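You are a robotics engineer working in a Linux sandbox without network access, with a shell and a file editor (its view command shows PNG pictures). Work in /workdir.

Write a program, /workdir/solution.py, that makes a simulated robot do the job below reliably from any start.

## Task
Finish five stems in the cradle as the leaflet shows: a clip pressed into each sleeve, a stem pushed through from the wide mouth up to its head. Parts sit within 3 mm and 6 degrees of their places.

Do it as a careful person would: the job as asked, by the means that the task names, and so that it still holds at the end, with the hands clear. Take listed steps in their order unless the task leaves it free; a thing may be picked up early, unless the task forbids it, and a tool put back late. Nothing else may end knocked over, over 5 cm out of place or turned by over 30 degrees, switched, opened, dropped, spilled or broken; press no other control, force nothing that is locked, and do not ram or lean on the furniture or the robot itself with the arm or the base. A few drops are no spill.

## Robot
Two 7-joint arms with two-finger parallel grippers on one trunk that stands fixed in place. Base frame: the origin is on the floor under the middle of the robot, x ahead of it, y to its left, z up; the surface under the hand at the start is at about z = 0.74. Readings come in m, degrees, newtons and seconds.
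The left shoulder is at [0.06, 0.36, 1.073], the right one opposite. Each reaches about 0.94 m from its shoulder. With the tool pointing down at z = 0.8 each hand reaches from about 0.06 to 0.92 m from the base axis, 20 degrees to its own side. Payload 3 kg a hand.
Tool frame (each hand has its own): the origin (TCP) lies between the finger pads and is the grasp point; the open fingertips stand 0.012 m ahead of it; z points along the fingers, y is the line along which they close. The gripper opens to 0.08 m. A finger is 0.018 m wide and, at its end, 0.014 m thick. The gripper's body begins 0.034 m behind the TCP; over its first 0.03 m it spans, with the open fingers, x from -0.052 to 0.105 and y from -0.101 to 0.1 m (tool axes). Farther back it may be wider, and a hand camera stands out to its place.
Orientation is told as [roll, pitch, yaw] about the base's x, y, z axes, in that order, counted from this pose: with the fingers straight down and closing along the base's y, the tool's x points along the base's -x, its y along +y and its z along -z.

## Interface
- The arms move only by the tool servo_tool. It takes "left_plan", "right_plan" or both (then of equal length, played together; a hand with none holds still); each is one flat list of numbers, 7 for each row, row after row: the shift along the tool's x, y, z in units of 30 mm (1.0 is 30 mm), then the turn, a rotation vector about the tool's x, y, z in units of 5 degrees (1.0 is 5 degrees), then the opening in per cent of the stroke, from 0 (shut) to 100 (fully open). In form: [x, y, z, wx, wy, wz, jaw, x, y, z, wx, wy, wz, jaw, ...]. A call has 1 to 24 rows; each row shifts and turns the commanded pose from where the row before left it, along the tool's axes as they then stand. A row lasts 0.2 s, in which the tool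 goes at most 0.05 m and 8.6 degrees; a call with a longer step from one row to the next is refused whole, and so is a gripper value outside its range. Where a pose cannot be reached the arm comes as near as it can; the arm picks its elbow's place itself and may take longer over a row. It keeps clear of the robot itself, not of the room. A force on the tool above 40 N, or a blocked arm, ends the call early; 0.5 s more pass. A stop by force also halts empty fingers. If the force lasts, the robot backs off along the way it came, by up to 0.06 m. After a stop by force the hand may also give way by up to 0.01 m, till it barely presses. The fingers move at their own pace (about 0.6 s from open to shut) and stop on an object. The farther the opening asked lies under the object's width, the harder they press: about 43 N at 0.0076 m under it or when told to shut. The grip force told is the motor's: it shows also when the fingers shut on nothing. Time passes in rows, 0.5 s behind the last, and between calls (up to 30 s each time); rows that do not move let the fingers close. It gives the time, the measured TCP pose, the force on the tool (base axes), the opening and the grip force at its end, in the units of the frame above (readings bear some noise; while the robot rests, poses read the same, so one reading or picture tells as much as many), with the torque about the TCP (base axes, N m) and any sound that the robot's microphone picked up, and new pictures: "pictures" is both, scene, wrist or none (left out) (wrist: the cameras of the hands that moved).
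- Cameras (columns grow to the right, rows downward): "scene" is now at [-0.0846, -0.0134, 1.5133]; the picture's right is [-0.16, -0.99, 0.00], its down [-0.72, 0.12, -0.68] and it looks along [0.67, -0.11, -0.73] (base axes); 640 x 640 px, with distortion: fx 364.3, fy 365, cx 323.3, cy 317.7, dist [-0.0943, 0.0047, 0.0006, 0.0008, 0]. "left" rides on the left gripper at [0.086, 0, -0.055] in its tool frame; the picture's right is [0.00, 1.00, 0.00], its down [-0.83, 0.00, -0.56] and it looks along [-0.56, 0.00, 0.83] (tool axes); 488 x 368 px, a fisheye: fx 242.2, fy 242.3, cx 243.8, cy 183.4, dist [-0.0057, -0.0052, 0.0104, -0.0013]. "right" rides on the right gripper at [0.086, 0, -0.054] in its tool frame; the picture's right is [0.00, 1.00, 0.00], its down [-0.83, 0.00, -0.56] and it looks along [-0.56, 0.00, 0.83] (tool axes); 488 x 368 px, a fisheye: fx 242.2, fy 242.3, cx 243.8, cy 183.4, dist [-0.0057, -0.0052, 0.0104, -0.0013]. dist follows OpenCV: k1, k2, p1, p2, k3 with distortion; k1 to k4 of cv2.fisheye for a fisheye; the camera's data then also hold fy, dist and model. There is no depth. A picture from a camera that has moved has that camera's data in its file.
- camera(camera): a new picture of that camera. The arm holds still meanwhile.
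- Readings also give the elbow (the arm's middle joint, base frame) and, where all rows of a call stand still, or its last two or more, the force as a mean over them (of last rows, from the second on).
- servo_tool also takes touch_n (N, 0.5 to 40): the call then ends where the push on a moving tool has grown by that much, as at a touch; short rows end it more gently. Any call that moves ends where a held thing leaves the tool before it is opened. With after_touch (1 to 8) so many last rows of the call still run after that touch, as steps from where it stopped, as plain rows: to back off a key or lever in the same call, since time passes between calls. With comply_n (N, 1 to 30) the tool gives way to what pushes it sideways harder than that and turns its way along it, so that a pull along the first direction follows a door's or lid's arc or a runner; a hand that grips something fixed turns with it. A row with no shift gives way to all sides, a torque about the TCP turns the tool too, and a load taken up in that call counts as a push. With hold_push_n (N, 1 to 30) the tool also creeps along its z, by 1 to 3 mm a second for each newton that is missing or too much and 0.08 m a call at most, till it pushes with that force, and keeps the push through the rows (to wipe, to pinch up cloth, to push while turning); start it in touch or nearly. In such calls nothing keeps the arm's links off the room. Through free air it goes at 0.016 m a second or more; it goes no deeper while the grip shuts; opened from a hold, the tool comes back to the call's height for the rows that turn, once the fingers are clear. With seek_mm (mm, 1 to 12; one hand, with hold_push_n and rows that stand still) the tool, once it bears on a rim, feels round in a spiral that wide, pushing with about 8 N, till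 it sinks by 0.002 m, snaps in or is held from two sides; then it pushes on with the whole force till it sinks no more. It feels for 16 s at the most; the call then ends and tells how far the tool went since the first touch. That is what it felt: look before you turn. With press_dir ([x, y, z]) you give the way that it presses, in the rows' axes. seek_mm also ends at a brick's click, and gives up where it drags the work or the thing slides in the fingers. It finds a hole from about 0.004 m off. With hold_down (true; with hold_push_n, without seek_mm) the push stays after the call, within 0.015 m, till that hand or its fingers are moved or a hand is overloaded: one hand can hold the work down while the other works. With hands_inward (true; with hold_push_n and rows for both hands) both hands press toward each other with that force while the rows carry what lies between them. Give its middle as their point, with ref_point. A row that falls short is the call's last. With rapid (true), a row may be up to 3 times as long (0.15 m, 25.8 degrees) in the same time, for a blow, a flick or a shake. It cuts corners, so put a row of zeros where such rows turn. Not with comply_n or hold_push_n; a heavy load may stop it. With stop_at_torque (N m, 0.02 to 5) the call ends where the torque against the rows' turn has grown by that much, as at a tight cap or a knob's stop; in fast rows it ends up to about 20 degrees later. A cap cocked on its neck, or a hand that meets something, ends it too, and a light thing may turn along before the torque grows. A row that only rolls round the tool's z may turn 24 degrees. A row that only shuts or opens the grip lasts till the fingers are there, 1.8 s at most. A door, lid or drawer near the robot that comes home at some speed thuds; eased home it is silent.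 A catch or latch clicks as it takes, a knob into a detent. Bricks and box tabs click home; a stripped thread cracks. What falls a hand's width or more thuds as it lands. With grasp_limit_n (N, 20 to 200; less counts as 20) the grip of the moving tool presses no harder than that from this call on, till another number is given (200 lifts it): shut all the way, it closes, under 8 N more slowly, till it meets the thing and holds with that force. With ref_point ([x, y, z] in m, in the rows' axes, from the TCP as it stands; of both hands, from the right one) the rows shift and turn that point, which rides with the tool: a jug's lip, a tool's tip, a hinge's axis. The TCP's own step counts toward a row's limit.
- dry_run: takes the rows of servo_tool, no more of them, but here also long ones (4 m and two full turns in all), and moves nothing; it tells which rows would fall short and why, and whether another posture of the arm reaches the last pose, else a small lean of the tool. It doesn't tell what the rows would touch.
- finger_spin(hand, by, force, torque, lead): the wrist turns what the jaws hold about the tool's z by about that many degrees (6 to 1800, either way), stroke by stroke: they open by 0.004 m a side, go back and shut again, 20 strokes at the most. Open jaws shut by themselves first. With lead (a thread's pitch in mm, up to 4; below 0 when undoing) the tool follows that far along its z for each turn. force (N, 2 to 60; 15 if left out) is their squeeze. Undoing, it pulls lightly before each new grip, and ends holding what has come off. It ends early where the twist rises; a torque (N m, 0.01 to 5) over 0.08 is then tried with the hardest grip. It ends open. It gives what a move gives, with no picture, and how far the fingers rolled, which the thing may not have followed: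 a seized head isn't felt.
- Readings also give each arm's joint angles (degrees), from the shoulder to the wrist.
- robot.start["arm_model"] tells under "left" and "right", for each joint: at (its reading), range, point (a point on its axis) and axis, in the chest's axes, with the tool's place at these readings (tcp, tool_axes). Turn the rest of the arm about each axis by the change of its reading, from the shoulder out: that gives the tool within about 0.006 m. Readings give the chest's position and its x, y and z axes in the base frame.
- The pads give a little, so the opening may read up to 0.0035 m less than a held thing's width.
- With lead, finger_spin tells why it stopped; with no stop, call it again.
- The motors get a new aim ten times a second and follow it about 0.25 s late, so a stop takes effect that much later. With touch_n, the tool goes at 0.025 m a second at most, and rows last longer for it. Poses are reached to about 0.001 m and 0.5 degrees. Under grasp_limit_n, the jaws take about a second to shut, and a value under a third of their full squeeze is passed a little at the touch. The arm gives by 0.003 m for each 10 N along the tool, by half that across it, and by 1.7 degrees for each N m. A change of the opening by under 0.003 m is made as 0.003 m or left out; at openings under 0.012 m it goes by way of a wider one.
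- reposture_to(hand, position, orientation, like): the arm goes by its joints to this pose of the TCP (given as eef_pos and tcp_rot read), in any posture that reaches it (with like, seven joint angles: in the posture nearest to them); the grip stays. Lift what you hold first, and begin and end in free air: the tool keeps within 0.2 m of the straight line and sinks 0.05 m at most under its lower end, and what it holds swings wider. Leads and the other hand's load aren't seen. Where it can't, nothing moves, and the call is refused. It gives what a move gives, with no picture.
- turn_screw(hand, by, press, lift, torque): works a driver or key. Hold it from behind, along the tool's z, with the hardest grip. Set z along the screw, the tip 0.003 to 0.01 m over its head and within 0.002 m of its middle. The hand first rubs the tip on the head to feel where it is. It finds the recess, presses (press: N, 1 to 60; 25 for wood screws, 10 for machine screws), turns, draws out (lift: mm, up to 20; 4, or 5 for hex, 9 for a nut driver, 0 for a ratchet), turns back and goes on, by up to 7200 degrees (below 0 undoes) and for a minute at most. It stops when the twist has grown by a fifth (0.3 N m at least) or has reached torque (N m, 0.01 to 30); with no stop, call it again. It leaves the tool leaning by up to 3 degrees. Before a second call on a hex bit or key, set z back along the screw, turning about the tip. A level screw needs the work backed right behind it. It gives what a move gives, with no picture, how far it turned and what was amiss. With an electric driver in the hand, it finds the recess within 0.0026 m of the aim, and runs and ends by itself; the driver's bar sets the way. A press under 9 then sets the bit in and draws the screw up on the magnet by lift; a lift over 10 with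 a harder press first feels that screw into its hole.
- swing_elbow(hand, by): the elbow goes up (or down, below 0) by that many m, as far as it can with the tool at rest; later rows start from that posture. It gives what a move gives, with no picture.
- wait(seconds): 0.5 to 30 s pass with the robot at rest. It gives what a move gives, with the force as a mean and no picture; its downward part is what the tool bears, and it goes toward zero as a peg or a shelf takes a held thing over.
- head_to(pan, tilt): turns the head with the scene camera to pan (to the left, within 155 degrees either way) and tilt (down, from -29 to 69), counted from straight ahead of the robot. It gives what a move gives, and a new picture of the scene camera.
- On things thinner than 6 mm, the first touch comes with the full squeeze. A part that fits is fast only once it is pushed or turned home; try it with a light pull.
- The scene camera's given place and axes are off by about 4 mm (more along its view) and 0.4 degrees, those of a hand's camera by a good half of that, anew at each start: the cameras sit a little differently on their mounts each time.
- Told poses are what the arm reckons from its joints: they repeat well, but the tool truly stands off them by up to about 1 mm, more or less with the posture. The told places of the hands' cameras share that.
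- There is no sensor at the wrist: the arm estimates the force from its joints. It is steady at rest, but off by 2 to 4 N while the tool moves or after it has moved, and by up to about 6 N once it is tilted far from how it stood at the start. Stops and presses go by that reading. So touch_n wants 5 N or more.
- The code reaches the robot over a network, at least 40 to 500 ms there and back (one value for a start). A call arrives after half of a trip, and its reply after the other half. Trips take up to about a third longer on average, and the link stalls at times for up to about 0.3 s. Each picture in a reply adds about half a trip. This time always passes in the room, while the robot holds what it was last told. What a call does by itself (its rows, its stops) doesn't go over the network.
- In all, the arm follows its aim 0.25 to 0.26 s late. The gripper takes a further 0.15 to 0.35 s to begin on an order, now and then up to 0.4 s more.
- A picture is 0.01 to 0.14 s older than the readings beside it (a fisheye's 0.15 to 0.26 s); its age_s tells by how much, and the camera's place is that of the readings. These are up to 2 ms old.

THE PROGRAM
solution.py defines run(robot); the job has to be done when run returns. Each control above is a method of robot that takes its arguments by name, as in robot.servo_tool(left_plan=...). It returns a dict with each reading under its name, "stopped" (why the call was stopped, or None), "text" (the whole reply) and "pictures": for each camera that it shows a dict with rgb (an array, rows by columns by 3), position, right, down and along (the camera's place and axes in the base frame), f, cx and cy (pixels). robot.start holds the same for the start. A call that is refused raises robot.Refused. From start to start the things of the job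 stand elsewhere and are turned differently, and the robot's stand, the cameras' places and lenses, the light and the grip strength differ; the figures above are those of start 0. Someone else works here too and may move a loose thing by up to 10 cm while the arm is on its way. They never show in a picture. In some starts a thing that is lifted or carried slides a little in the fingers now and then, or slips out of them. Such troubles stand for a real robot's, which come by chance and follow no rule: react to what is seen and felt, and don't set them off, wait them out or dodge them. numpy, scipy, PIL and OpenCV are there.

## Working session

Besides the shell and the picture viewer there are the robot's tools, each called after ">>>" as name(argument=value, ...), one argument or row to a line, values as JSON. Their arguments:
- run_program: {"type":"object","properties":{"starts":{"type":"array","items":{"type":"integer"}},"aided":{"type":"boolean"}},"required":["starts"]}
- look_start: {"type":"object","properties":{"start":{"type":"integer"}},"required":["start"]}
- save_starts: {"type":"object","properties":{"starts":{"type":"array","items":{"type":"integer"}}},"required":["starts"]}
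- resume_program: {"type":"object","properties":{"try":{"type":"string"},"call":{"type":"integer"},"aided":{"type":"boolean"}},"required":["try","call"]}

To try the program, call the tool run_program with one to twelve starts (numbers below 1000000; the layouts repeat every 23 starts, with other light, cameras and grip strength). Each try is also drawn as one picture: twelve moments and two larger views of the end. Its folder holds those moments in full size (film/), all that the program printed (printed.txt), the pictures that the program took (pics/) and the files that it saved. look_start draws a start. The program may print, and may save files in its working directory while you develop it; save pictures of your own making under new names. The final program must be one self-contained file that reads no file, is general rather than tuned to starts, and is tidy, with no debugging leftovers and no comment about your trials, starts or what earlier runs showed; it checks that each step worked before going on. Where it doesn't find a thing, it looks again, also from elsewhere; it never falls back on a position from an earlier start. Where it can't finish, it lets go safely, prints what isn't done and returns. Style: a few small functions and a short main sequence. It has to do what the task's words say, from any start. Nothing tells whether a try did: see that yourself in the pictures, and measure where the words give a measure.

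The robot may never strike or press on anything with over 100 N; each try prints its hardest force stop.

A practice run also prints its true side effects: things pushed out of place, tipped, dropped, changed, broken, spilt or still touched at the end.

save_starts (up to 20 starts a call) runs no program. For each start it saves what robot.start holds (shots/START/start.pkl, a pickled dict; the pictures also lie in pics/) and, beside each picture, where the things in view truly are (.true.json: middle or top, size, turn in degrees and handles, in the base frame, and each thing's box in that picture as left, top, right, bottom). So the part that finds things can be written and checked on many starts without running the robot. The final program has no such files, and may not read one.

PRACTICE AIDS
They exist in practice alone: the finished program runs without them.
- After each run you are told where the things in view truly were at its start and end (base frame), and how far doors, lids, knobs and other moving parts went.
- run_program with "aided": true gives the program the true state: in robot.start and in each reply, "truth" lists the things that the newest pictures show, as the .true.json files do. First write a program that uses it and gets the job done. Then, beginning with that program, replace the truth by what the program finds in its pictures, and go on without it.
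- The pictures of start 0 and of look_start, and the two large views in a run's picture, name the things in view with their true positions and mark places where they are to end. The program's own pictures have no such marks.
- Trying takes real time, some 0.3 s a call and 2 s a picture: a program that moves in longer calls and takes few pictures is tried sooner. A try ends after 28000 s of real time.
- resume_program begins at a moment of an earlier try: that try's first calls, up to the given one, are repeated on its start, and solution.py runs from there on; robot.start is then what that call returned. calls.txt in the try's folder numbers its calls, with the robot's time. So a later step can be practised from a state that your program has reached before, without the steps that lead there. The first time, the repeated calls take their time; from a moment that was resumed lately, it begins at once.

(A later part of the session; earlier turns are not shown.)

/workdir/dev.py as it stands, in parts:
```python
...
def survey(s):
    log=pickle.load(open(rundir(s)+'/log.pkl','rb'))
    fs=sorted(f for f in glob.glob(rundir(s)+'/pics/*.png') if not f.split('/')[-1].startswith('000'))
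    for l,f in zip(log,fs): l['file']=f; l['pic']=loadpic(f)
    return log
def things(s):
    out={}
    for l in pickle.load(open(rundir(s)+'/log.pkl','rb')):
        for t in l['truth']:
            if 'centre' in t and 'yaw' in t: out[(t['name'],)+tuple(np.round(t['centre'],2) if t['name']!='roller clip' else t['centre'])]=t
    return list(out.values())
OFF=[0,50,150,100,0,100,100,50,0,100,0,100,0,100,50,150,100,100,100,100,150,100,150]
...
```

```bash
cd /workdir; cat src/g_steps.py src/z_dev.py src/x2.py src/x3.py
```

```text
# ---------------------------------------------------------------- sleeves and clips

def pocket_of(sleeve):
    return Thing('clip', sleeve.at([1.9, 0, 10.5]), sleeve.yaw)


def inspect(rig, part, hands=None):
    """Looks closely at a part. Gives it as it lies now (None if it is gone) and the hand that saw it."""
    bench, kind = rig.bench, part.kind.split()[0]
    for _ in range(3):
        view = rig.look_down(part.p, [80, 95, 110, 130, 160, 200] if kind == 'clip' else [160, 190, 230], hands)
        bench.things = [thing for thing in bench.things if thing is not part]
        near = [seen for seen in (bench.dark_parts(view) if view else []) if seen.kind == kind and apart(seen.p, part.p) < 45]
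        if not near:
            break
        seen = min(near, key=lambda seen: apart(seen.p, part.p) - 30 * seen.score)
        moved = apart(seen.p, part.p)
        part = read_clip(view, seen, part.yaw) if kind == 'clip' else seen
        if part.score < 0.3:
            break
        bench.note([part])
        if moved < 12:
            return part, view.hand
    rig.note_all(filter(None, [rig.look_down(part.p, [230, 270])]))
    return None, None


def plan(rig, part, goals, hands, doubt):
    """The next move for a part: straight on if that is safe enough, else to a better place."""
    room = Room(rig.bench.heights(part), doubt)
    move = room.straight(hands, part, goals)
    if move.cost < 4:
        return move
    spots = rig.bench.free_spots(part)[:60:6]
    moves = [room.aside(sorted(rig.hands, key=lambda other: other is not hand), part, goals, spots) for hand in hands]
    move = min(moves + [replace(move, cost=move.cost + 2)], key=cost_of)
    if part.kind != 'sleeve' and move.cost > 9 - doubt:
        return min([replace(move, cost=move.cost + 3 + doubt)] + room.drag(hands, part), key=cost_of)
    return move


def take(rig, move):
    """Grips the part and lifts it; True if the jaws hold it."""
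    hand, (p, angles) = move.hand, move.start
    if not rig.travel(hand, p, angles, jaw=move.grasp.opening) or not hand.lower(p):
        return False
    hand.grip(0, grasp_limit_n=30)
    move.end[0][2] += hand.p[2] - p[2]
    hand.rise(25, step=10)
    if hand.holds():
        rig.bench.things.remove(move.part)
    return hand.holds()


def drag(rig, move):
    """Slides the part under the shut fingers' tip."""
    hand, (p, angles) = move.hand, move.start
    if rig.travel(hand, p, angles, jaw=0) and hand.lower(p):
        hand.rise(-3, step=1.5)
        hand.go(hand.aim + move.end[0] - p, step=4, rest=1)
        rig.bench.things.remove(move.part)
        rig.bench.note([move.goal])
    hand.rise(20, step=10)


def set_down(rig, move):
    rig.carry(move.hand, *move.end)
    move.hand.lower(move.end[0])
    move.hand.let_go()
    rig.bench.note([move.goal])


def fetch(rig, kind, goals):
    """Gets a part into a hand that can set it in one of the goals, moving it about first if need be."""
    bench, doubt, part = rig.bench, 0, None
    for attempt in range(20):
        if not bench.loose(kind):
            rig.note_all(rig.sweep(np.array([45, 100, 0]) * (-1) ** attempt, 190))
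            continue
        part, seer = inspect(rig, part if part in bench.things else max(bench.loose(kind), key=score_of))
        move = part and plan(rig, part, goals, rig.hands, doubt)
        if part and move.hand is not seer and move.cost < np.inf:
            part, seer = inspect(rig, part, [move.hand])
            move = part and plan(rig, part, goals, [seer], doubt)
        if not part:
            continue
        if move.cost < np.inf and move.grasp.opening == 0:
            drag(rig, move)
        elif move.cost == np.inf or not take(rig, move):
            doubt, part.score = doubt + 1, part.score / 2
        elif move.goal in goals:
            return move
        else:
            set_down(rig, move)
        part = move.goal
    raise Unfinished(f'no {kind} could be taken')


def in_hand(view, move):
    """The held part as the picture shows it; the jaws have centred it, so it can only be off to their side."""
    held = replace(move.goal, p=move.goal.p + view.tcp - move.end[0])
    return view.fit(held, [0, 5, 0])


def seat_sleeve(rig, seats):
    """Sets a sleeve in one of the empty seats; gives that seat once it is seen to lie there properly."""
    move = fetch(rig, 'sleeve', seats)
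    hand, seat = move.hand, move.goal
    rig.carry(hand, *move.end)
    view = hand.look()
    hand.lower(view.tcp + seat.p - in_hand(view, move).p)
    hand.let_go()
    sleeve = hand.look().fit(seat, [5, 5, 6])
    if sleeve.score < 0.45 or apart(sleeve.p, seat.p) > 3 or abs(wrap(sleeve.yaw - seat.yaw)) > 4:
        raise Mishap
    rig.bench.seated.append(sleeve)
    return seat


def press_clip(rig, pockets):
    """Presses a clip into one of the empty pockets; gives that pocket once the clip has snapped in."""
    move = fetch(rig, 'clip', pockets)
    hand, (p, angles) = move.hand, move.end
    rig.carry(hand, p + heading(angles[0]) * (22 - 29 * np.tan(np.radians(53 - angles[1]))), angles)
    view = hand.look()
    sleeve = min(rig.bench.seated, key=lambda sleeve: apart(sleeve.p, move.goal.p))
    pocket, held = pocket_of(view.fit(sleeve, [3, 3, 2])), in_hand(view, move)
    for target in pocket.at([(0, 0, 0), (0, -1, 0), (0, 1, 0), (1.3, 0, 0), (-1.3, 0, 0)]):
        hand.settle(view.tcp + target - held.p + 3 * UP, 0.45)
        hand.rise(-3, step=1.5)
        if hand.press():
            hand.let_go()
            rig.bench.seated.append(pocket)
            return move.goal
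        hand.rise(3)
    raise Mishap


def recover(rig):
    """Lays down what a hand still holds, and looks round for what was laid down or lost."""
    hand = min(rig.hands, key=lambda hand: hand.p[2])
    if hand.holds():
        size = 'sleeve' if hand.gap > 13 else 'clip'
        spots = rig.bench.free_spots(Thing(size, hand.p, 0)) + 16 * UP
        costs = rig.room().cost(hand, spots, np.tile(hand.angles, (len(spots), 1)), 80)
        spot = spots[np.argmin(costs + np.arange(len(spots)) / 50)]
        if rig.travel(hand, spot, hand.angles):
            hand.lower(spot - 12 * UP)
        hand.let_go()
    rig.note_all(filter(None, [rig.look_down(np.r_[hand.p[:2], TABLE], [190, 230, 270])]))


def fill(rig, places, step, name):
    """Repeats a step till every place is filled."""
    empty = list(places)
    for _ in range(len(places) + 8):
        try:
            empty.remove(step(rig, empty))
        except Mishap:
            recover(rig)
        if not empty:
            return
    raise Unfinished(f'{len(empty)} {name} not in place')


# ================================================================ DEV ONLY
import pickle, time, base64, zlib
np.set_printoptions(precision=1, suppress=True, linewidth=170)
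DEV = dict(calls=0, truth=[], log=[], views=[], notes=[])
def note(*a):
    DEV['notes'].append(f"[{DEV['calls']}] " + ' '.join(map(str, a)))
def say(*a):
    note(*a); print(DEV['notes'][-1])
class Proxy:
    def __init__(self, robot):
        self.r = robot; self.start = robot.start; self.Refused = robot.Refused
    def __getattr__(self, name):
        f = getattr(self.r, name)
        def call(**k):
            reply = f(**k); DEV['calls'] += 1
            if name == 'camera':
                DEV['truth'] = reply.get('truth') or []
                DEV['views'].append(dict(call=DEV['calls'], hand=k['camera'], truth=DEV['truth'], tag=DEV.get('tag')))
            else:
                h = 'left' if 'left_plan' in k else 'right'
                heard = [l for l in reply['text'].split('\n') if 'heard' in l or 'reach' in l]
                note(h[0], len(k.get(h + '_plan', [])) // 7, np.array(reply[h + '_eef_pos']) * 1000, np.array(reply[h + '_tcp_rot']), 'F', np.array(reply[h + '_contact_force']),
                     'gap %.1f' % (reply[h + '_finger_gap'] * 1000), {a: b for a, b in k.items() if 'plan' not in a} or '', reply['stopped'] or '', heard or '')
            return reply
        return call
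TRUE_NAME = dict(slee='bare sleeve', clip='roller clip', stem='bare stem')
def true_of(part):
    ts = [t for t in DEV['truth'] if t['name'] == TRUE_NAME[part.kind[:4]]]
    if not ts: return None
    mid = part.at([101.5, 0, 0]) if part.kind == 'stem' else part.p
    t = min(ts, key=lambda t: apart(np.array(t['centre']) * 1000, mid))
    return Thing(part.kind, np.array(t['centre']) * 1000, t['yaw'], t)
def versus(part):
    t = true_of(part)
    if t is None: return f'{part.kind} {part.p} {part.yaw:.0f} s{part.score:.2f} no truth'
    return f'{part.kind} {part.p} {part.yaw:.0f} s{part.score:.2f} err {part.p - t.p} {wrap(part.yaw - t.yaw):.0f}'
_look = Hand.look
def _logged_look(self):
    v = _look(self); DEV['views'][-1].update(gap=self.gap, offset=self.camera_offset, camera_place=self.camera_place, camera_axes=self.camera_axes); return v
Hand.look = _logged_look
def dump():
    open('notes.txt', 'w').write('\n'.join(DEV['notes'])); pickle.dump(DEV['views'], open('views.pkl', 'wb'))
def traced(name, describe, loud=False, tag=None):
    f = globals()[name]
    def g(*a, **k):
        if tag: DEV['tag'] = tag(*a)
        t0 = time.time()
        try: r = f(*a, **k)
        except Mishap: say('## MISHAP in', name); raise
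        (say if loud else note)('##', name, describe(r, *a), f'{time.time() - t0:.0f}s')
        if tag: DEV['tag'] = None
        return r
    globals()[name] = g
traced('inspect', lambda r, rig, part, *a: versus(r[0]) + ' ' + r[1].name if r[0] else f'GONE {part.kind} {part.p} {part.score:.2f}', tag=lambda rig, part, *a: part.kind[:4])
traced('plan', lambda m, rig, part, goals, *a: f'{m.cost:.1f} {m.hand.name} {m.grasp.angles} o{m.grasp.opening:.0f} -> {"GOAL" if m.goal in goals else m.goal.kind} {m.goal.p} {m.goal.yaw:.0f}')
traced('take', lambda r, rig, m: f'{r} gap {m.hand.gap:.1f}')
traced('in_hand', lambda r, view, m: versus(r) + f' shift {m.goal.local(r.p - view.tcp + m.end[0])}')
traced('seat_sleeve', lambda r, rig, seats: versus(rig.bench.seated[-1]) + f' true {true_of(r) and true_of(r).p}' if r else 'FAILED')
traced('press_clip', lambda r, rig, ps: 'snap %s' % r.p if r else 'FAILED')
def checkpoint(rig):
    B = rig.bench; tup = lambda t: (t.kind, t.p, float(t.yaw), float(t.score))
    st = dict(hands=[{k: v for k, v in h.__dict__.items() if k != 'robot'} for h in rig.hands], cradle=tup(B.cradle),
              things=list(map(tup, B.things)), seated=list(map(tup, B.seated)), leaflet=B.leaflet, fixed=B.fixed, in_the_way=B.in_the_way, calls=DEV['calls'])
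    open(f"cp_{DEV['calls']}.txt", 'w').write(base64.b64encode(zlib.compress(pickle.dumps(st), 9)).decode())
def restore(robot, text):
    st = pickle.loads(zlib.decompress(base64.b64decode(text))); rig = Rig.__new__(Rig); rig.hands = []
    for d in st['hands']:
        h = Hand.__new__(Hand); h.snaps = 0; h.__dict__.update(d); h.robot = robot; rig.hands.append(h)
    rig.left, rig.right = rig.hands; rig.bench = B = Bench(); B.cradle = Thing(*st['cradle']); DEV['calls'] = st['calls']
    B.things, B.seated = [Thing(*t) for t in st['things']], [Thing(*t) for t in st['seated']]
    B.leaflet, B.fixed, B.in_the_way = st['leaflet'], st['fixed'], st['in_the_way']
    return rig

_press = Hand.press
def _logged_press(self):
    p0 = self.p; r = _press(self); note('## press', r, p0); return r
Hand.press = _logged_press
traced('drag', lambda r, rig, m: '')

def run(robot):
    robot = Proxy(robot); t0 = time.time()
    try:
        rig = Rig(robot)
        rig.survey(); B = rig.bench
        note('## cradle', B.cradle.p, B.cradle.yaw, {k: len(B.loose(k)) for k in ('sleeve', 'clip', 'stem', 'bar')})
        fill(rig, B.seats(), seat_sleeve, 'sleeves'); say('sleeves done', int(time.time() - t0))
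        fill(rig, [pocket_of(s) for s in sorted(B.seated, key=lambda s: -s.p[0])], press_clip, 'clips'); say('clips done', int(time.time() - t0))
        rig.look_down(B.cradle.p, [170, 200])
    except Unfinished as e:
        say('Not done:', e)
    finally:
        dump()

def run(robot):
    robot = Proxy(robot)
    try:
        rig = restore(robot, CP); B = rig.bench
        for k in rig.hands: k.read(robot.start); k.sync()
        fill(rig, [pocket_of(s) for s in sorted(B.seated, key=lambda s: -s.p[0])], press_clip, 'clips'); checkpoint(rig)
        rig.look_down(B.cradle.p, [170, 200])
    finally:
        dump()
```

```bash
cd /workdir; ls runs runs/026_start3 runs/026_start3/pics | head -120; tail -8 runs/026_start3/calls.txt; cat tv.py mkcp.py dev.py t7.py
```

```text
runs:
002_start1
004_start0
005_start0
006_start0
007_start0
008_start0
009_start0
010_start0
011_start0
012_start0
013_start0
014_start0
015_start0
016_start0
017_start1
017_start2
017_start3
017_start4
018_start0
018_start1
018_start10
018_start11
018_start2
018_start3
018_start4
018_start5
018_start6
018_start7
018_start8
018_start9
019_start12
019_start13
019_start14
019_start15
019_start16
019_start17
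019_start18
019_start19
019_start20
019_start21
019_start22
020_start0
020_start14
021_start3
022_start3
023_start3
024_start3
025_start3
026_start3

runs/026_start3:
calls.txt
cp_405.txt
film
film.png
notes.txt
pics
printed.txt
solution.py
views.pkl

runs/026_start3/pics:
249_left.json
249_left.png
253_left.json
253_left.png
265_left.json
265_left.png
281_left.json
281_left.png
291_left.json
291_left.png
307_left.json
307_left.png
319_left.json
319_left.png
385_left.json
385_left.png
389_left.json
389_left.png
398_left.json
398_left.png
412_left.json
412_left.png
422_left.json
422_left.png
436_left.json
436_left.png
446_left.json
446_left.png
459_left.json
459_left.png
401 701.7 s servo_tool
402 703.0 s servo_tool
403 704.7 s servo_tool
404 706.1 s servo_tool
405 707.5 s servo_tool
406 712.0 s servo_tool
407 713.2 s servo_tool
408 713.6 s camera
from dev import *
import time,types
exec(''.join(open(f).read() for f in ['src/a_geometry.py','src/b_vision.py']+(['src/c_find.py'] if os.path.exists('src/c_find.py') else [])))
np.set_printoptions(precision=1,suppress=True,linewidth=170)
OFFS=pickle.load(open('tmp/offs.pkl','rb'))
_st={}
def fakehand(s,name,gap,off=None):
    if s not in _st: _st[s]=pickle.load(open(f'shots/{s}/start.pkl','rb'))
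    st=_st[s]; p=np.array(st[name+'_eef_pos'])*1000; R=turn('xyz',st[name+'_tcp_rot'])@FINGERS_DOWN
    cp,ca=camera_pose(st['pictures'][name])
    return types.SimpleNamespace(camera_place=R.T@(cp-p),camera_axes=ca@R,gap=gap,camera_offset=OFFS[s,name] if off is None else off)
def mk(s,l,off=None): return View(l['pic'],fakehand(s,l['hand'],l['gap'],off))
def truth(l,name): return [Thing(name,np.array(t['centre'])*1000,t['yaw']) for t in l['truth'] if t['name']==name]
def rv(l): return View(loadpic(l['file']),types.SimpleNamespace(camera_place=l['camera_place'],camera_axes=l['camera_axes'],gap=l['gap'],camera_offset=l['offset']))
def patch(v,t,z,half=11,res=0.1,gamma=0.55):
    u=np.arange(-half,half,res); pl=t.at(level(-u,-u,0)); pl[...,2]=z
    im=cv2.remap(v.picture['rgb'],v.project(pl).astype(np.float32),None,cv2.INTER_CUBIC)[...,::-1]
    return (255*(im/255.)**gamma).astype(np.uint8).copy()
def sheet(ims,cols,out='tmp/m.png'):
    ims=list(ims)
    while len(ims)%cols: ims.append(ims[0]*0)
    cv2.imwrite(out,np.vstack([np.hstack(ims[i:i+cols]) for i in range(0,len(ims),cols)]))
def label(im,txt): cv2.putText(im,txt,(2,12),0,0.42,(0,255,255),1); return im
from t7 import *
import base64,zlib
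H,B,fixed,sl,cl,seats=setup(3)
vs=runviews('runs/022_start3')
for h in H:
    l=[l for l in vs if l['hand']==h.name][-1]; h.camera_offset=l['offset']
tup = lambda t: (t.kind, t.p, float(t.yaw), float(t.score))
st=dict(hands=[{k:v for k,v in h.__dict__.items() if k!='robot'} for h in H],cradle=tup(B.cradle),things=[tup(replace(t,score=0.5)) for t in fixed+cl],seated=list(map(tup,seats)),leaflet=B.leaflet,fixed=B.fixed,in_the_way=B.in_the_way,calls=210)
open('tmp/cp.py','w').write('CP = %r\n'%base64.b64encode(zlib.compress(pickle.dumps(st),9)).decode())
import pickle,glob,json,numpy as np,cv2,os
def rundir(s): return f'runs/018_start{s}' if s<12 else f'runs/019_start{s}'
def loadpic(f):
    c=json.load(open(f.replace('.png','.json'))); c['rgb']=cv2.imread(f)[...,::-1].copy(); return c
def survey(s):
    log=pickle.load(open(rundir(s)+'/log.pkl','rb'))
    fs=sorted(f for f in glob.glob(rundir(s)+'/pics/*.png') if not f.split('/')[-1].startswith('000'))
    for l,f in zip(log,fs): l['file']=f; l['pic']=loadpic(f)
    return log
def things(s):
    out={}
    for l in pickle.load(open(rundir(s)+'/log.pkl','rb')):
        for t in l['truth']:
            if 'centre' in t and 'yaw' in t: out[(t['name'],)+tuple(np.round(t['centre'],2) if t['name']!='roller clip' else t['centre'])]=t
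    return list(out.values())
OFF=[0,50,150,100,0,100,100,50,0,100,0,100,0,100,50,150,100,100,100,100,150,100,150]
def runviews(d):
    vs=pickle.load(open(d+'/views.pkl','rb'))
    fs=sorted((f for f in glob.glob(d+'/pics/*.png') if not f.split('/')[-1].startswith('000') and 'scene' not in f),key=lambda f:int(f.split('/')[-1].split('_')[0]))
    for l,f in zip(vs,fs[-len(vs):]): l['file']=f
    return vs
from tv import *
import sys
exec(open('src/d_arms.py').read()+open('src/e_plan.py').read())
print({k:len(v) for k,v in GRASPS.items()},len(PRESSES),len(HAND_POINTS))
def setup(s):
    st=pickle.load(open(f'shots/{s}/start.pkl','rb')); H=[Hand(types.SimpleNamespace(start=st),n) for n in('left','right')]
    B=Bench(); B.place_cradle(Thing('cradle',np.array([770,-67+OFF[s],740.]),0),[mk(s,survey(s)[0])]); lf,bar=pickle.load(open(f'tmp/clutter{s}.pkl','rb')); B.leaflet=lf.astype(np.float32)
    T=things(s); P=lambda t:np.array(t['centre'])*1000
    fixed=[Thing(*b) for b in bar]+[Thing('stem',P(t)-101.5*heading(t['yaw']),t['yaw']) for t in T if t['name']=='bare stem']
    sl=[Thing('sleeve',P(t)*[1,1,0]+748*UP,t['yaw']) for t in T if t['name']=='bare sleeve']; cl=[Thing('clip',P(t)*[1,1,0]+(742.5 if P(t)[2]<748 else 750.5)*UP,t['yaw']) for t in T if t['name']=='roller clip']
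    if s==4: sl=sl[:5]
    seats=[Thing('sleeve',B.cradle.at([45*k-90,0,35]),90) for k in range(5)]
    return H,B,fixed,sl,cl,seats
if __name__=='__main__':
  for s in (map(int,sys.argv[1:]) if len(sys.argv)>1 else range(23)):
    H,B,fixed,sl,cl,seats=setup(s); t0=time.time()
    txt=f'{s:2d}'
    for parts,others,seatings in ((sl,sl+cl,[[]]),(cl,cl,[seats,[]])):
        B.things=fixed+others; txt+=' |'
        for p in parts:
            for B.seated in seatings:
                c,h,g=Room(B.heights(p)).cheapest(H,GRASPS[p.kind],p)
                if c<(2 if p.kind=='sleeve' else 3.5): txt+=' ok'+'*'*(p.kind=='clip' and not B.seated); break
            else:
                txt+=f' [{p.p[0]:.0f},{p.p[1]:.0f} '+(f'c{c:.1f}/{g.cost:.1f} {g.angles.astype(int)} o{g.opening:.0f}]' if c<99 else 'NONE]')
    print(txt,f'{time.time()-t0:.0f}s')
```

View /workdir/start0/pics/000_scene.png

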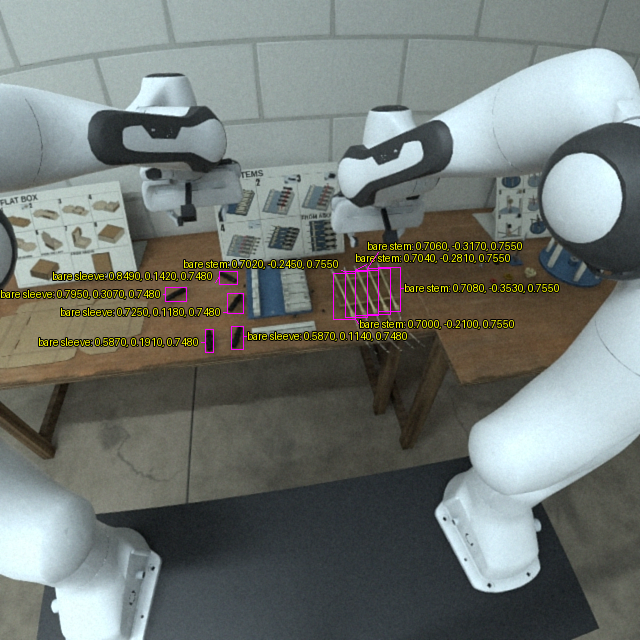

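```bash
cd /workdir; for r in 012 013 014 015 016; do echo == $r; ls runs/${r}_start0/pics | grep png | tr '\n' ' '; echo; tail -5 runs/${r}_start0/printed.txt | cut -c1-220; done; cat src/base.py | head -130; tail -60 runs/014_start0/solution.py
```

```text
== 012
073_left.png 077_right.png 079_right.png 082_right.png 084_right.png 087_right.png 089_right.png 092_right.png 094_left.png 
    T bare stem [0.68, -0.245, 0.88] 90.0 0 [0.875, 0.884] [0.203, 0.012, 0.008]
r go [ 680.3 -342.4  779.8] err [-0.8  0.3 -0.6] [-0.1  0.  -0.1] F [ 0.2  1.  -1.6] gap 0.0109 q [-34  46  33 109  -6  33 -94] t 107.3
l go [720. -80. 830.] err [-0.2 -0.1 -0.1] [-0.1 -0.2  0.2] F [-0.1 -1.2  1.2] gap 0.0797 q [34 66  0 50  0 64 34] t 110.5
    T bare sleeve [0.68, -0.067, 0.776] 90.0 0 [0.767, 0.784] [0.068, 0.023, 0.017]
    T bare stem [0.68, -0.244, 0.776] 90.0 0 [0.771, 0.78] [0.203, 0.012, 0.008]
== 013
095_left.png 099_left.png 101_left.png 104_left.png 106_left.png 110_left.png 113_left.png 115_left.png 118_left.png 
0 -30 2    tip [0.679, -0.144, 0.837] -32.5 [0.0, 0.0, 1.0]
-30 0 0.7    tip [0.677, -0.144, 0.836] -32.5 [0.0, 0.0, 1.0]
0 -30 4    tip [0.678, -0.144, 0.837] -23.6 [0.0, 0.0, 1.0]
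-30 0 4    tip [0.679, -0.144, 0.837] -32.8 [0.0, 0.0, 1.0]
    tip [0.678, -0.144, 0.837] -32.8 [0.0, 0.0, 1.0]
== 014
088_right.png 095_right.png 098_left.png 100_left.png 103_left.png 105_left.png 107_left.png 110_left.png 112_left.png 115_left.png 140_right.png 146_left.png 
r go [ 680. -300.  900.] err [ 0.1  0.3 -0.3] [-0.1 -0.1 -0. ] F [-0.5  0.2 -0.4] gap 0.0248 q [-35  32  39 112   1  42 -91] t 189.2
l go [700. -40. 860.] err [0.6 0.6 1.2] [ 0.  -0.1  0.1] F [-1.   0.4  1.4] gap 0.0797 q [32 52  0 71  0 57 32] t 191.8
    T bare sleeve [0.68, -0.066, 0.776] 90.0 0 [0.767, 0.784] [0.068, 0.023, 0.017]
    T bare stem [0.681, -0.015, 0.774] 89.0 0 [0.77, 0.778] [0.203, 0.012, 0.008]
    T roller clip [0.68, -0.064, 0.784] 90.0 0 [0.782, 0.787] [0.012, 0.008, 0.005]
== 015
148_left.png 150_left.png 154_right.png 157_right.png 168_right.png 174_left.png 177_right.png 180_right.png 
    T bare stem [0.681, -0.021, 0.774] 89.0 0 [0.77, 0.778] [0.203, 0.012, 0.008]
    T roller clip [0.68, -0.064, 0.784] 89.0 0 [0.782, 0.787] [0.012, 0.008, 0.005]
l go [660. 120. 880.] err [-0.6 -0.7 -0.3] [0. 0. 0.] F [ 1.  -1.4  2. ] gap 0.0797 q [ 22  30   0 105   0  44  22] t 232.3
r go [ 880. -160.  800.] err [-0.6 -1.4  1.1] [ 0.  -0.1 -0.2] F [ 2.  -0.2  0.5] gap 0.0797 q [ 21  67  -7  72  21  -4 -10] t 236.3
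r go [ 850. -170.  860.] err [-0.1 -0.5  0.6] [ 0.  -0.2 -0.1] F [ 0.3  1.2 -1.4] gap 0.0797 q [ 25  54 -14  78  18  25  -6] t 239.5
== 016
000_left.png 000_right.png 000_scene.png 
far desc [[1.1, -1.2, 1.3], [0.1, -0.3, 0.4], [-0.9, 0.1, 0.5], [0.1, -0.1, -1.5]]
far wait [[0.3, -1.0, 1.3], [0.3, -1.1, 1.3], [0.3, -1.1, 1.3], [0.3, -1.1, 1.3]]
far steps 0 [0.0, 1.0, 1.0, 1.0, 1.8, 1.7, 1.0, 0.8]
far steps 1 [0.0, 1.1, 1.0, 1.0, 1.0, 1.0, 1.0, 1.0]
far steps 2 [0.0, 0.0, 1.3, 1.1, 1.2, 1.2, 1.2, 1.2]
import cv2
import numpy as np
from scipy.ndimage import map_coordinates
from scipy.optimize import least_squares, minimize
from scipy.spatial.transform import Rotation

UP = np.array([0.0, 0.0, 1.0])
FINGERS_DOWN = np.diag([-1.0, 1.0, -1.0])


# ---------------------------------------------------------------- geometry

def turn(axes, angles):
    return Rotation.from_euler(axes, angles, degrees=True).as_matrix()


def attitude(angles):
    """Tool axes for (yaw, lean, roll). A positive lean raises the camera's side of the hand."""
    yaw, lean, roll = angles
    return turn('ZXY', [yaw, roll, lean]) @ FINGERS_DOWN


def wrap(angle):
    return (angle + 180) % 360 - 180


def bearing(vector):
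    return np.degrees(np.arctan2(vector[1], vector[0]))


def angle_between(a, b):
    return np.degrees(Rotation.from_matrix(a.T @ b).magnitude())


class View:
    """A hand camera's picture; its place is corrected by an offset in the tool's axes."""

    def __init__(self, picture, offset=np.zeros(3)):
        self.rgb = picture['rgb']
        self.place = np.array(picture['position']) * 1000 + offset
        self.axes = np.array([picture[key] for key in ('right', 'down', 'along')], float)
        self.focal = np.array([picture['f'], picture['fy']])
        self.centre = np.array([picture['cx'], picture['cy']])
        self.lens = np.r_[picture['dist'][::-1], 1.0]

    def project(self, points):
        d = (points - self.place) @ self.axes.T
        radius = np.hypot(d[..., 0], d[..., 1]) + 1e-9
        angle = np.arctan2(radius, d[..., 2])
        scale = angle * np.polyval(self.lens, angle ** 2) / radius
        return d[..., :2] * scale[..., None] * self.focal + self.centre


# ---------------------------------------------------------------- the arms

class Hand:
    """One arm. Rows are relative, so the commanded pose (aim, aim_axes) is kept here."""

    def __init__(self, robot, name):
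        self.robot, self.name = robot, name
        self.side = 1 if name == 'left' else -1
        self.shoulder = (np.array(robot.start['chest position'])
                         + robot.start['arm_model'][name]['point'][0]) * 1000
        self.offset = np.zeros(3)
        self.read(robot.start)
        self.jaw = self.gap
        self.sync()

    def read(self, reply):
        self.p = np.array(reply[self.name + '_eef_pos']) * 1000
        self.axes = turn('xyz', reply[self.name + '_tcp_rot']) @ FINGERS_DOWN
        self.gap = reply[self.name + '_finger_gap'] * 1000
        self.force = np.array(reply[self.name + '_contact_force'])
        self.twist = reply[self.name + '_joint angles'][6]
        self.text = reply['text']

    def sync(self):
        self.aim, self.aim_axes = self.p, self.axes
        yaw, roll, lean = Rotation.from_matrix(self.axes @ FINGERS_DOWN).as_euler('ZXY', degrees=True)
        rough = bearing(self.p - self.shoulder) + self.side * self.twist
        self.angles = np.array([rough + wrap(yaw - rough), lean, roll])

    def rows(self, way, step, swing):
        """Servo rows through a list of (place, angles), from the commanded pose on."""
        rows, p, axes, angles = [], self.aim, self.aim_axes, self.angles
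        for goal, goal_angles in way:
            start, change = p, np.subtract(goal_angles, angles)
            count = int(np.ceil(max(np.linalg.norm(goal - p) / step, np.linalg.norm(change) / swing, 1)))
            for share in np.arange(1, count + 1) / count:
                next_p, next_axes = start + (goal - start) * share, attitude(angles + change * share)
                spin = Rotation.from_matrix(axes.T @ next_axes).as_rotvec(degrees=True)
                rows.append(np.r_[axes.T @ (next_p - p) / 30, spin / 5, np.clip(self.jaw / 0.8, 0, 100)])
                p, axes = next_p, next_axes
            angles = angles + change
        return rows

    def follow(self, way, jaw=None, step=40, swing=8, rest=0, **options):
        """Moves through the poses; False if the move was stopped."""
        self.jaw = self.jaw if jaw is None else jaw
        rows = self.rows(way + way[-1:] * rest, step, swing)
        stopped = False
        while rows and not stopped:
            plan = {self.name + '_plan': np.ravel(rows[:24]).tolist()}
            reply = self.robot.servo_tool(**plan, **options)
            self.read(reply)
            stopped, rows = bool(reply['stopped']) or 'out of reach' in self.text, rows[24:]
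        self.aim, self.angles = np.array(way[-1][0], float), np.array(way[-1][1], float)
        self.aim_axes = attitude(self.angles)
        if stopped:
            self.sync()
        return not stopped

    def go(self, p, angles=None, **options):
        return self.follow([(p, self.angles if angles is None else angles)], **options)

    def look(self):
        reply = self.robot.camera(camera=self.name)
        self.truth = reply.get('truth')
        return View(reply['pictures'][self.name], self.axes @ self.offset)

    def reaches(self, p, angles):
        """Whether the wrist is within the arm's length and the last joints within their ranges."""
        along = attitude(angles)[:, 2]
        to_wrist = p - 207 * along - self.shoulder
        span = np.hypot(to_wrist @ along, np.linalg.norm(np.cross(to_wrist, along)) - 88)
        twist = self.side * (bearing(to_wrist) - angles[0])
        return 330 < span < 711 and -95 < twist < 185
    def gap(s): return s.r[s.name+'_finger_gap']
    def rows(s,p,R,step=0.04,turn=8.0):
        p0,Ra=s.cp,s.cR
        rv=Rot.from_matrix(Ra.T@R).as_rotvec()
        n=int(max(1,np.ceil(np.linalg.norm(p-p0)/step),np.ceil(np.degrees(np.linalg.norm(rv))/turn)))
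        out=[]
        for i in range(n):
            Ri=Ra@Rot.from_rotvec(rv*i/n).as_matrix()
            out.append(list(Ri.T@(p-p0)/n/0.03)+list(np.degrees(rv)/n/5)+[min(100,s.jaw/0.08*100)])
        return out
    def play(s,rows,**kw):
        s.r=s.robot.servo_tool(**{s.name+'_plan':[float(x) for r in rows for x in r]},**kw)
        ex=[l for l in s.r['text'].split('\n') if not l.startswith(('stopped','left joints','right joints','left_','right_','t:','chest','head','pictures'))]
        if s.r['stopped'] or ex: print('  !!',s.name,(s.r['stopped'] or '')[:70],ex)
        return s.r
    def go(s,p,R=None,jaw=None,step=0.04,hold=0,turn=8.0,quiet=False,**kw):
        p=np.array(p,float); R=s.cR if R is None else R
        if jaw is not None: s.jaw=jaw
        rows=s.rows(p,R,step,turn)+[[0]*6+[min(100,s.jaw/0.08*100)]]*hold
        while len(rows)>24:
            s.play(rows[:24]); rows=rows[24:]
        s.play(rows,**kw)
        s.cp,s.cR=p,R
        if not quiet: s.say("go")
        if s.r['stopped'] or np.linalg.norm(s.p-p)>0.01: s.cp,s.cR=s.p,s.R
        return s.r
    def say(s,w):
        print(s.name[0],w,(s.cp*1000).round(1),'err',((s.p-s.cp)*1000).round(1),np.degrees(Rot.from_matrix(s.R@s.cR.T).as_rotvec()).round(1),'F',s.F,'gap',s.gap,'q',np.round(s.r[s.name+'_joint angles']).astype(int),'t',s.r['t'])
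    def grip(s,jaw,**kw):
        s.jaw=jaw
        s.play([[0,0,0,0,0,0,min(100,jaw/0.08*100)]],**kw)
        print(s.name[0],'grip',jaw,s.gap,s.r[s.name+'_grip_force'],((s.p-s.cp)*1000).round(1),s.F)
    def look(s,tag=''):
        r=s.robot.camera(camera=s.name); s.truth=r.get('truth')
        return r['pictures'][s.name]
def show(truth,*names):
    for t in truth or []:
        if any(n in t['name'] for n in names): print('   ',{k:v for k,v in t.items() if k not in('box',)})
def brief(truth,*names,zmin=0.755):
    for t in truth or []:
        if any(n in t['name'] for n in names) and t['centre'][2]>zmin and 'cord' not in t['name']: print('    T',t['name'],t['centre'],t.get('yaw'),t.get('tilt'),t.get('foot_top_z'),t.get('size'))
def stemR(psi,th,ph=0):
    return Rot.from_euler('ZXY',[psi,-ph,-th],degrees=True).as_matrix()@R0
def tips(truth):
    for t in truth or []:
        if 'tip' in t['name']: print('    tip',t['pivot'],t['now'],t['axis'])
def run(robot):
    L=Arm(robot,'left'); R=Arm(robot,'right'); R.jaw=0
    R.cp=np.array([0.6106,-0.353,0.8788]); R.cR=stemR(0,20)
    y0=-0.101-0.24; Ri=stemR(90,20); o=-Ri[:,2]*0.004
    R.go(o+[0.6803,y0,0.88],Ri,turn=1.5)
    R.go(o+[0.6803,y0,0.776],step=0.02); R.look()
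    L.go([0.70,-0.04,0.84],rot()); L.look(); tips(L.truth)
    for y in list(np.arange(y0+0.02,-0.135,0.02))+list(np.arange(-0.130,-0.098,0.002)):
        r=R.go(o+[0.6803,y,0.776],step=0.005,hold=2,touch_n=25)
        if y<-0.2: L.look(); brief(L.truth,'sleeve'); tips(L.truth)
        elif y<-0.18: L.go([0.68,0.10,0.86])
        if 'snap' in r['text'] or r['stopped']: break
    R.look(); brief(R.truth,'sleeve','stem')
    R.grip(0.025); R.go(R.cp+[0,-0.01,0.06]); R.go([0.68,-0.3,0.9]); L.go([0.70,-0.04,0.86],rot()); L.look();  brief(L.truth,'sleeve','stem','clip')
```

View /workdir/runs/026_start3/film.png

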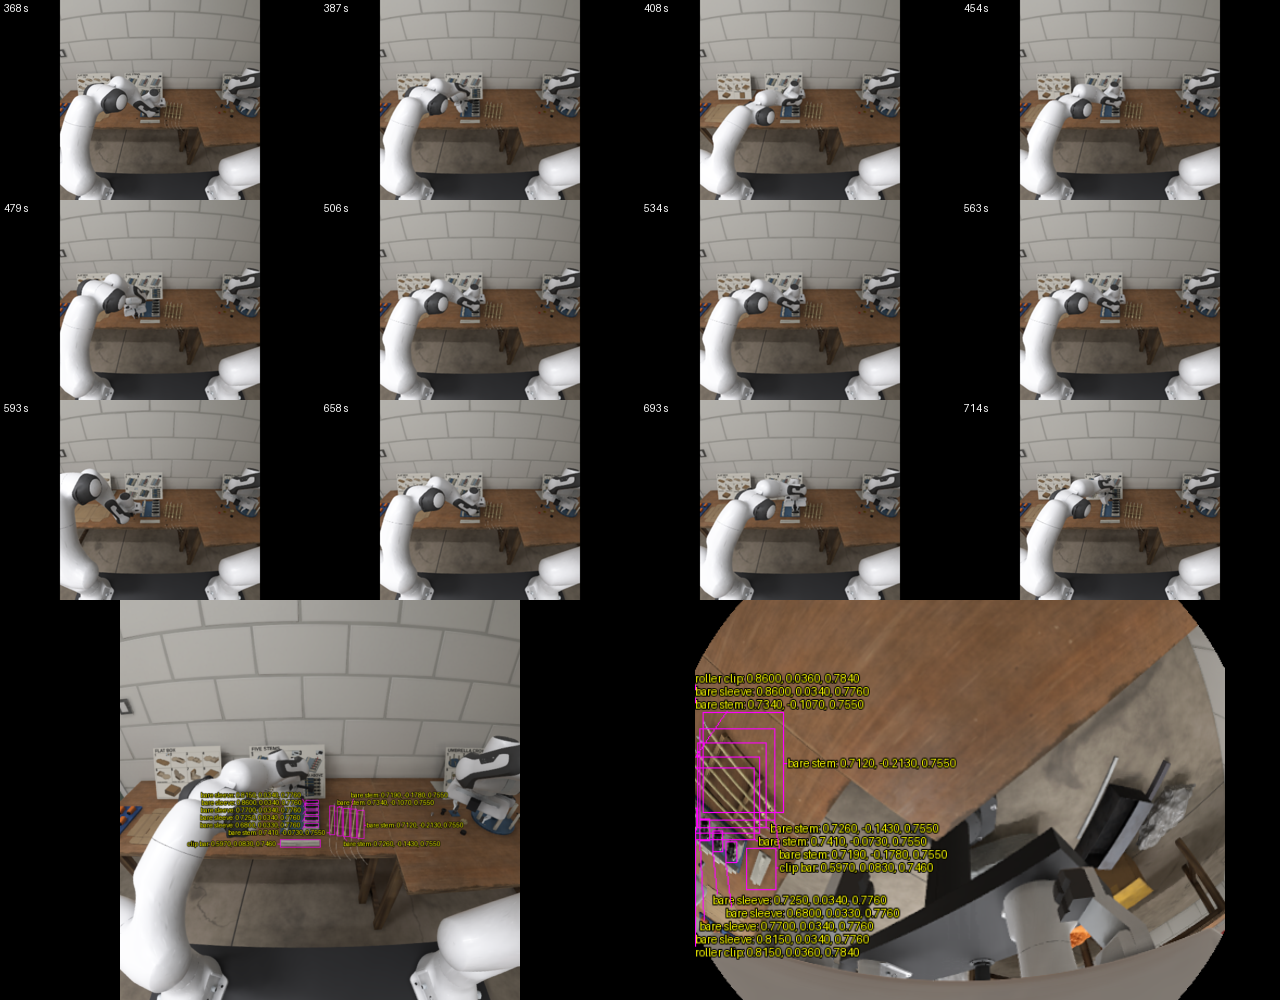

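```bash
cd /workdir; python - <<'E'
from dev import *
fs=['runs/012_start0/pics/077_right.png','runs/012_start0/pics/082_right.png','runs/012_start0/pics/092_right.png','runs/014_start0/pics/098_left.png','runs/014_start0/pics/140_right.png','runs/014_start0/pics/146_left.png']
ims=[cv2.imread(f) for f in fs]
cv2.imwrite('tmp/m.png',np.vstack([np.hstack(ims[:3]),np.hstack(ims[3:])]))
for s in range(23):
    T=[t for t in things(s) if t['name']=='bare stem']
    T.sort(key=lambda t:-t['centre'][1])
    y=np.radians(T[0]['yaw']); h=lambda t:(np.array(t['centre'][:2])*1000-101.5*np.array([np.cos(np.radians(t['yaw'])),np.sin(np.radians(t['yaw']))])).round().astype(int)
    print(s,OFF[s],len(T),[t['yaw'] for t in T],h(T[0]),h(T[-1]))
print(set(t['name'] for l in survey(3) for t in l['truth']))
E
```

```text
0 0 5 [6.0, 4.0, 3.0, 2.0, 0.0] [ 599 -221] [ 606 -353]
1 50 5 [-2.0, -4.0, -5.0, -6.0, -8.0] [ 646 -196] [ 634 -328]
2 150 5 [19.0, 17.0, 16.0, 15.0, 13.0] [ 605 -114] [ 642 -241]
3 100 5 [-9.0, -11.0, -12.0, -13.0, -15.0] [641 -57] [ 614 -187]
4 0 5 [-6.0, -8.0, -9.0, -10.0, -12.0] [ 693 -151] [ 673 -283]
5 100 5 [2.0, 0.0, -1.0, -2.0, -4.0] [ 565 -161] [ 564 -293]
6 100 5 [11.0, 9.0, 8.0, 7.0, 5.0] [ 654 -153] [ 673 -285]
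7 50 5 [-5.0, -7.0, -8.0, -9.0, -11.0] [ 644 -107] [ 624 -238]
8 0 5 [-15.0, -17.0, -18.0, -19.0, -21.0] [ 722 -216] [ 680 -342]
9 100 5 [-21.0, -23.0, -24.0, -25.0, -27.0] [660 -75] [ 606 -196]
10 0 5 [5.0, 3.0, 2.0, 1.0, -1.0] [ 684 -264] [ 690 -396]
11 100 5 [-4.0, -6.0, -7.0, -8.0, -10.0] [ 688 -144] [ 672 -275]
12 0 5 [-17.0, -19.0, -20.0, -21.0, -23.0] [ 623 -167] [ 578 -292]
13 100 5 [2.0, 0.0, -1.0, -2.0, -4.0] [ 713 -152] [ 711 -284]
14 50 5 [-2.0, -4.0, -5.0, -6.0, -8.0] [ 696 -195] [ 683 -327]
15 150 5 [4.0, 2.0, 1.0, 0.0, -2.0] [ 743 -109] [ 744 -242]
16 100 5 [-2.0, -4.0, -5.0, -6.0, -8.0] [ 728 -136] [ 716 -269]
17 100 5 [-7.0, -9.0, -10.0, -11.0, -13.0] [ 676 -125] [ 652 -255]
18 100 5 [3.0, 1.0, 0.0, -1.0, -3.0] [ 727 -158] [ 729 -291]
19 100 5 [16.0, 14.0, 13.0, 12.0, 10.0] [ 663 -174] [ 693 -304]
20 150 5 [-9.0, -11.0, -12.0, -13.0, -15.0] [675 -48] [ 648 -178]
21 100 5 [4.0, 2.0, 1.0, 0.0, -2.0] [ 709 -165] [ 710 -297]
22 150 5 [14.0, 12.0, 11.0, 10.0, 8.0] [ 611 -120] [ 635 -250]
{'clip bar', 'flat brown box lid flap', 'white tip', 'bare sleeve', 'stem rest', 'bare stem', 'roller clip', 'stem leaflet', 'tied white cord'}
```

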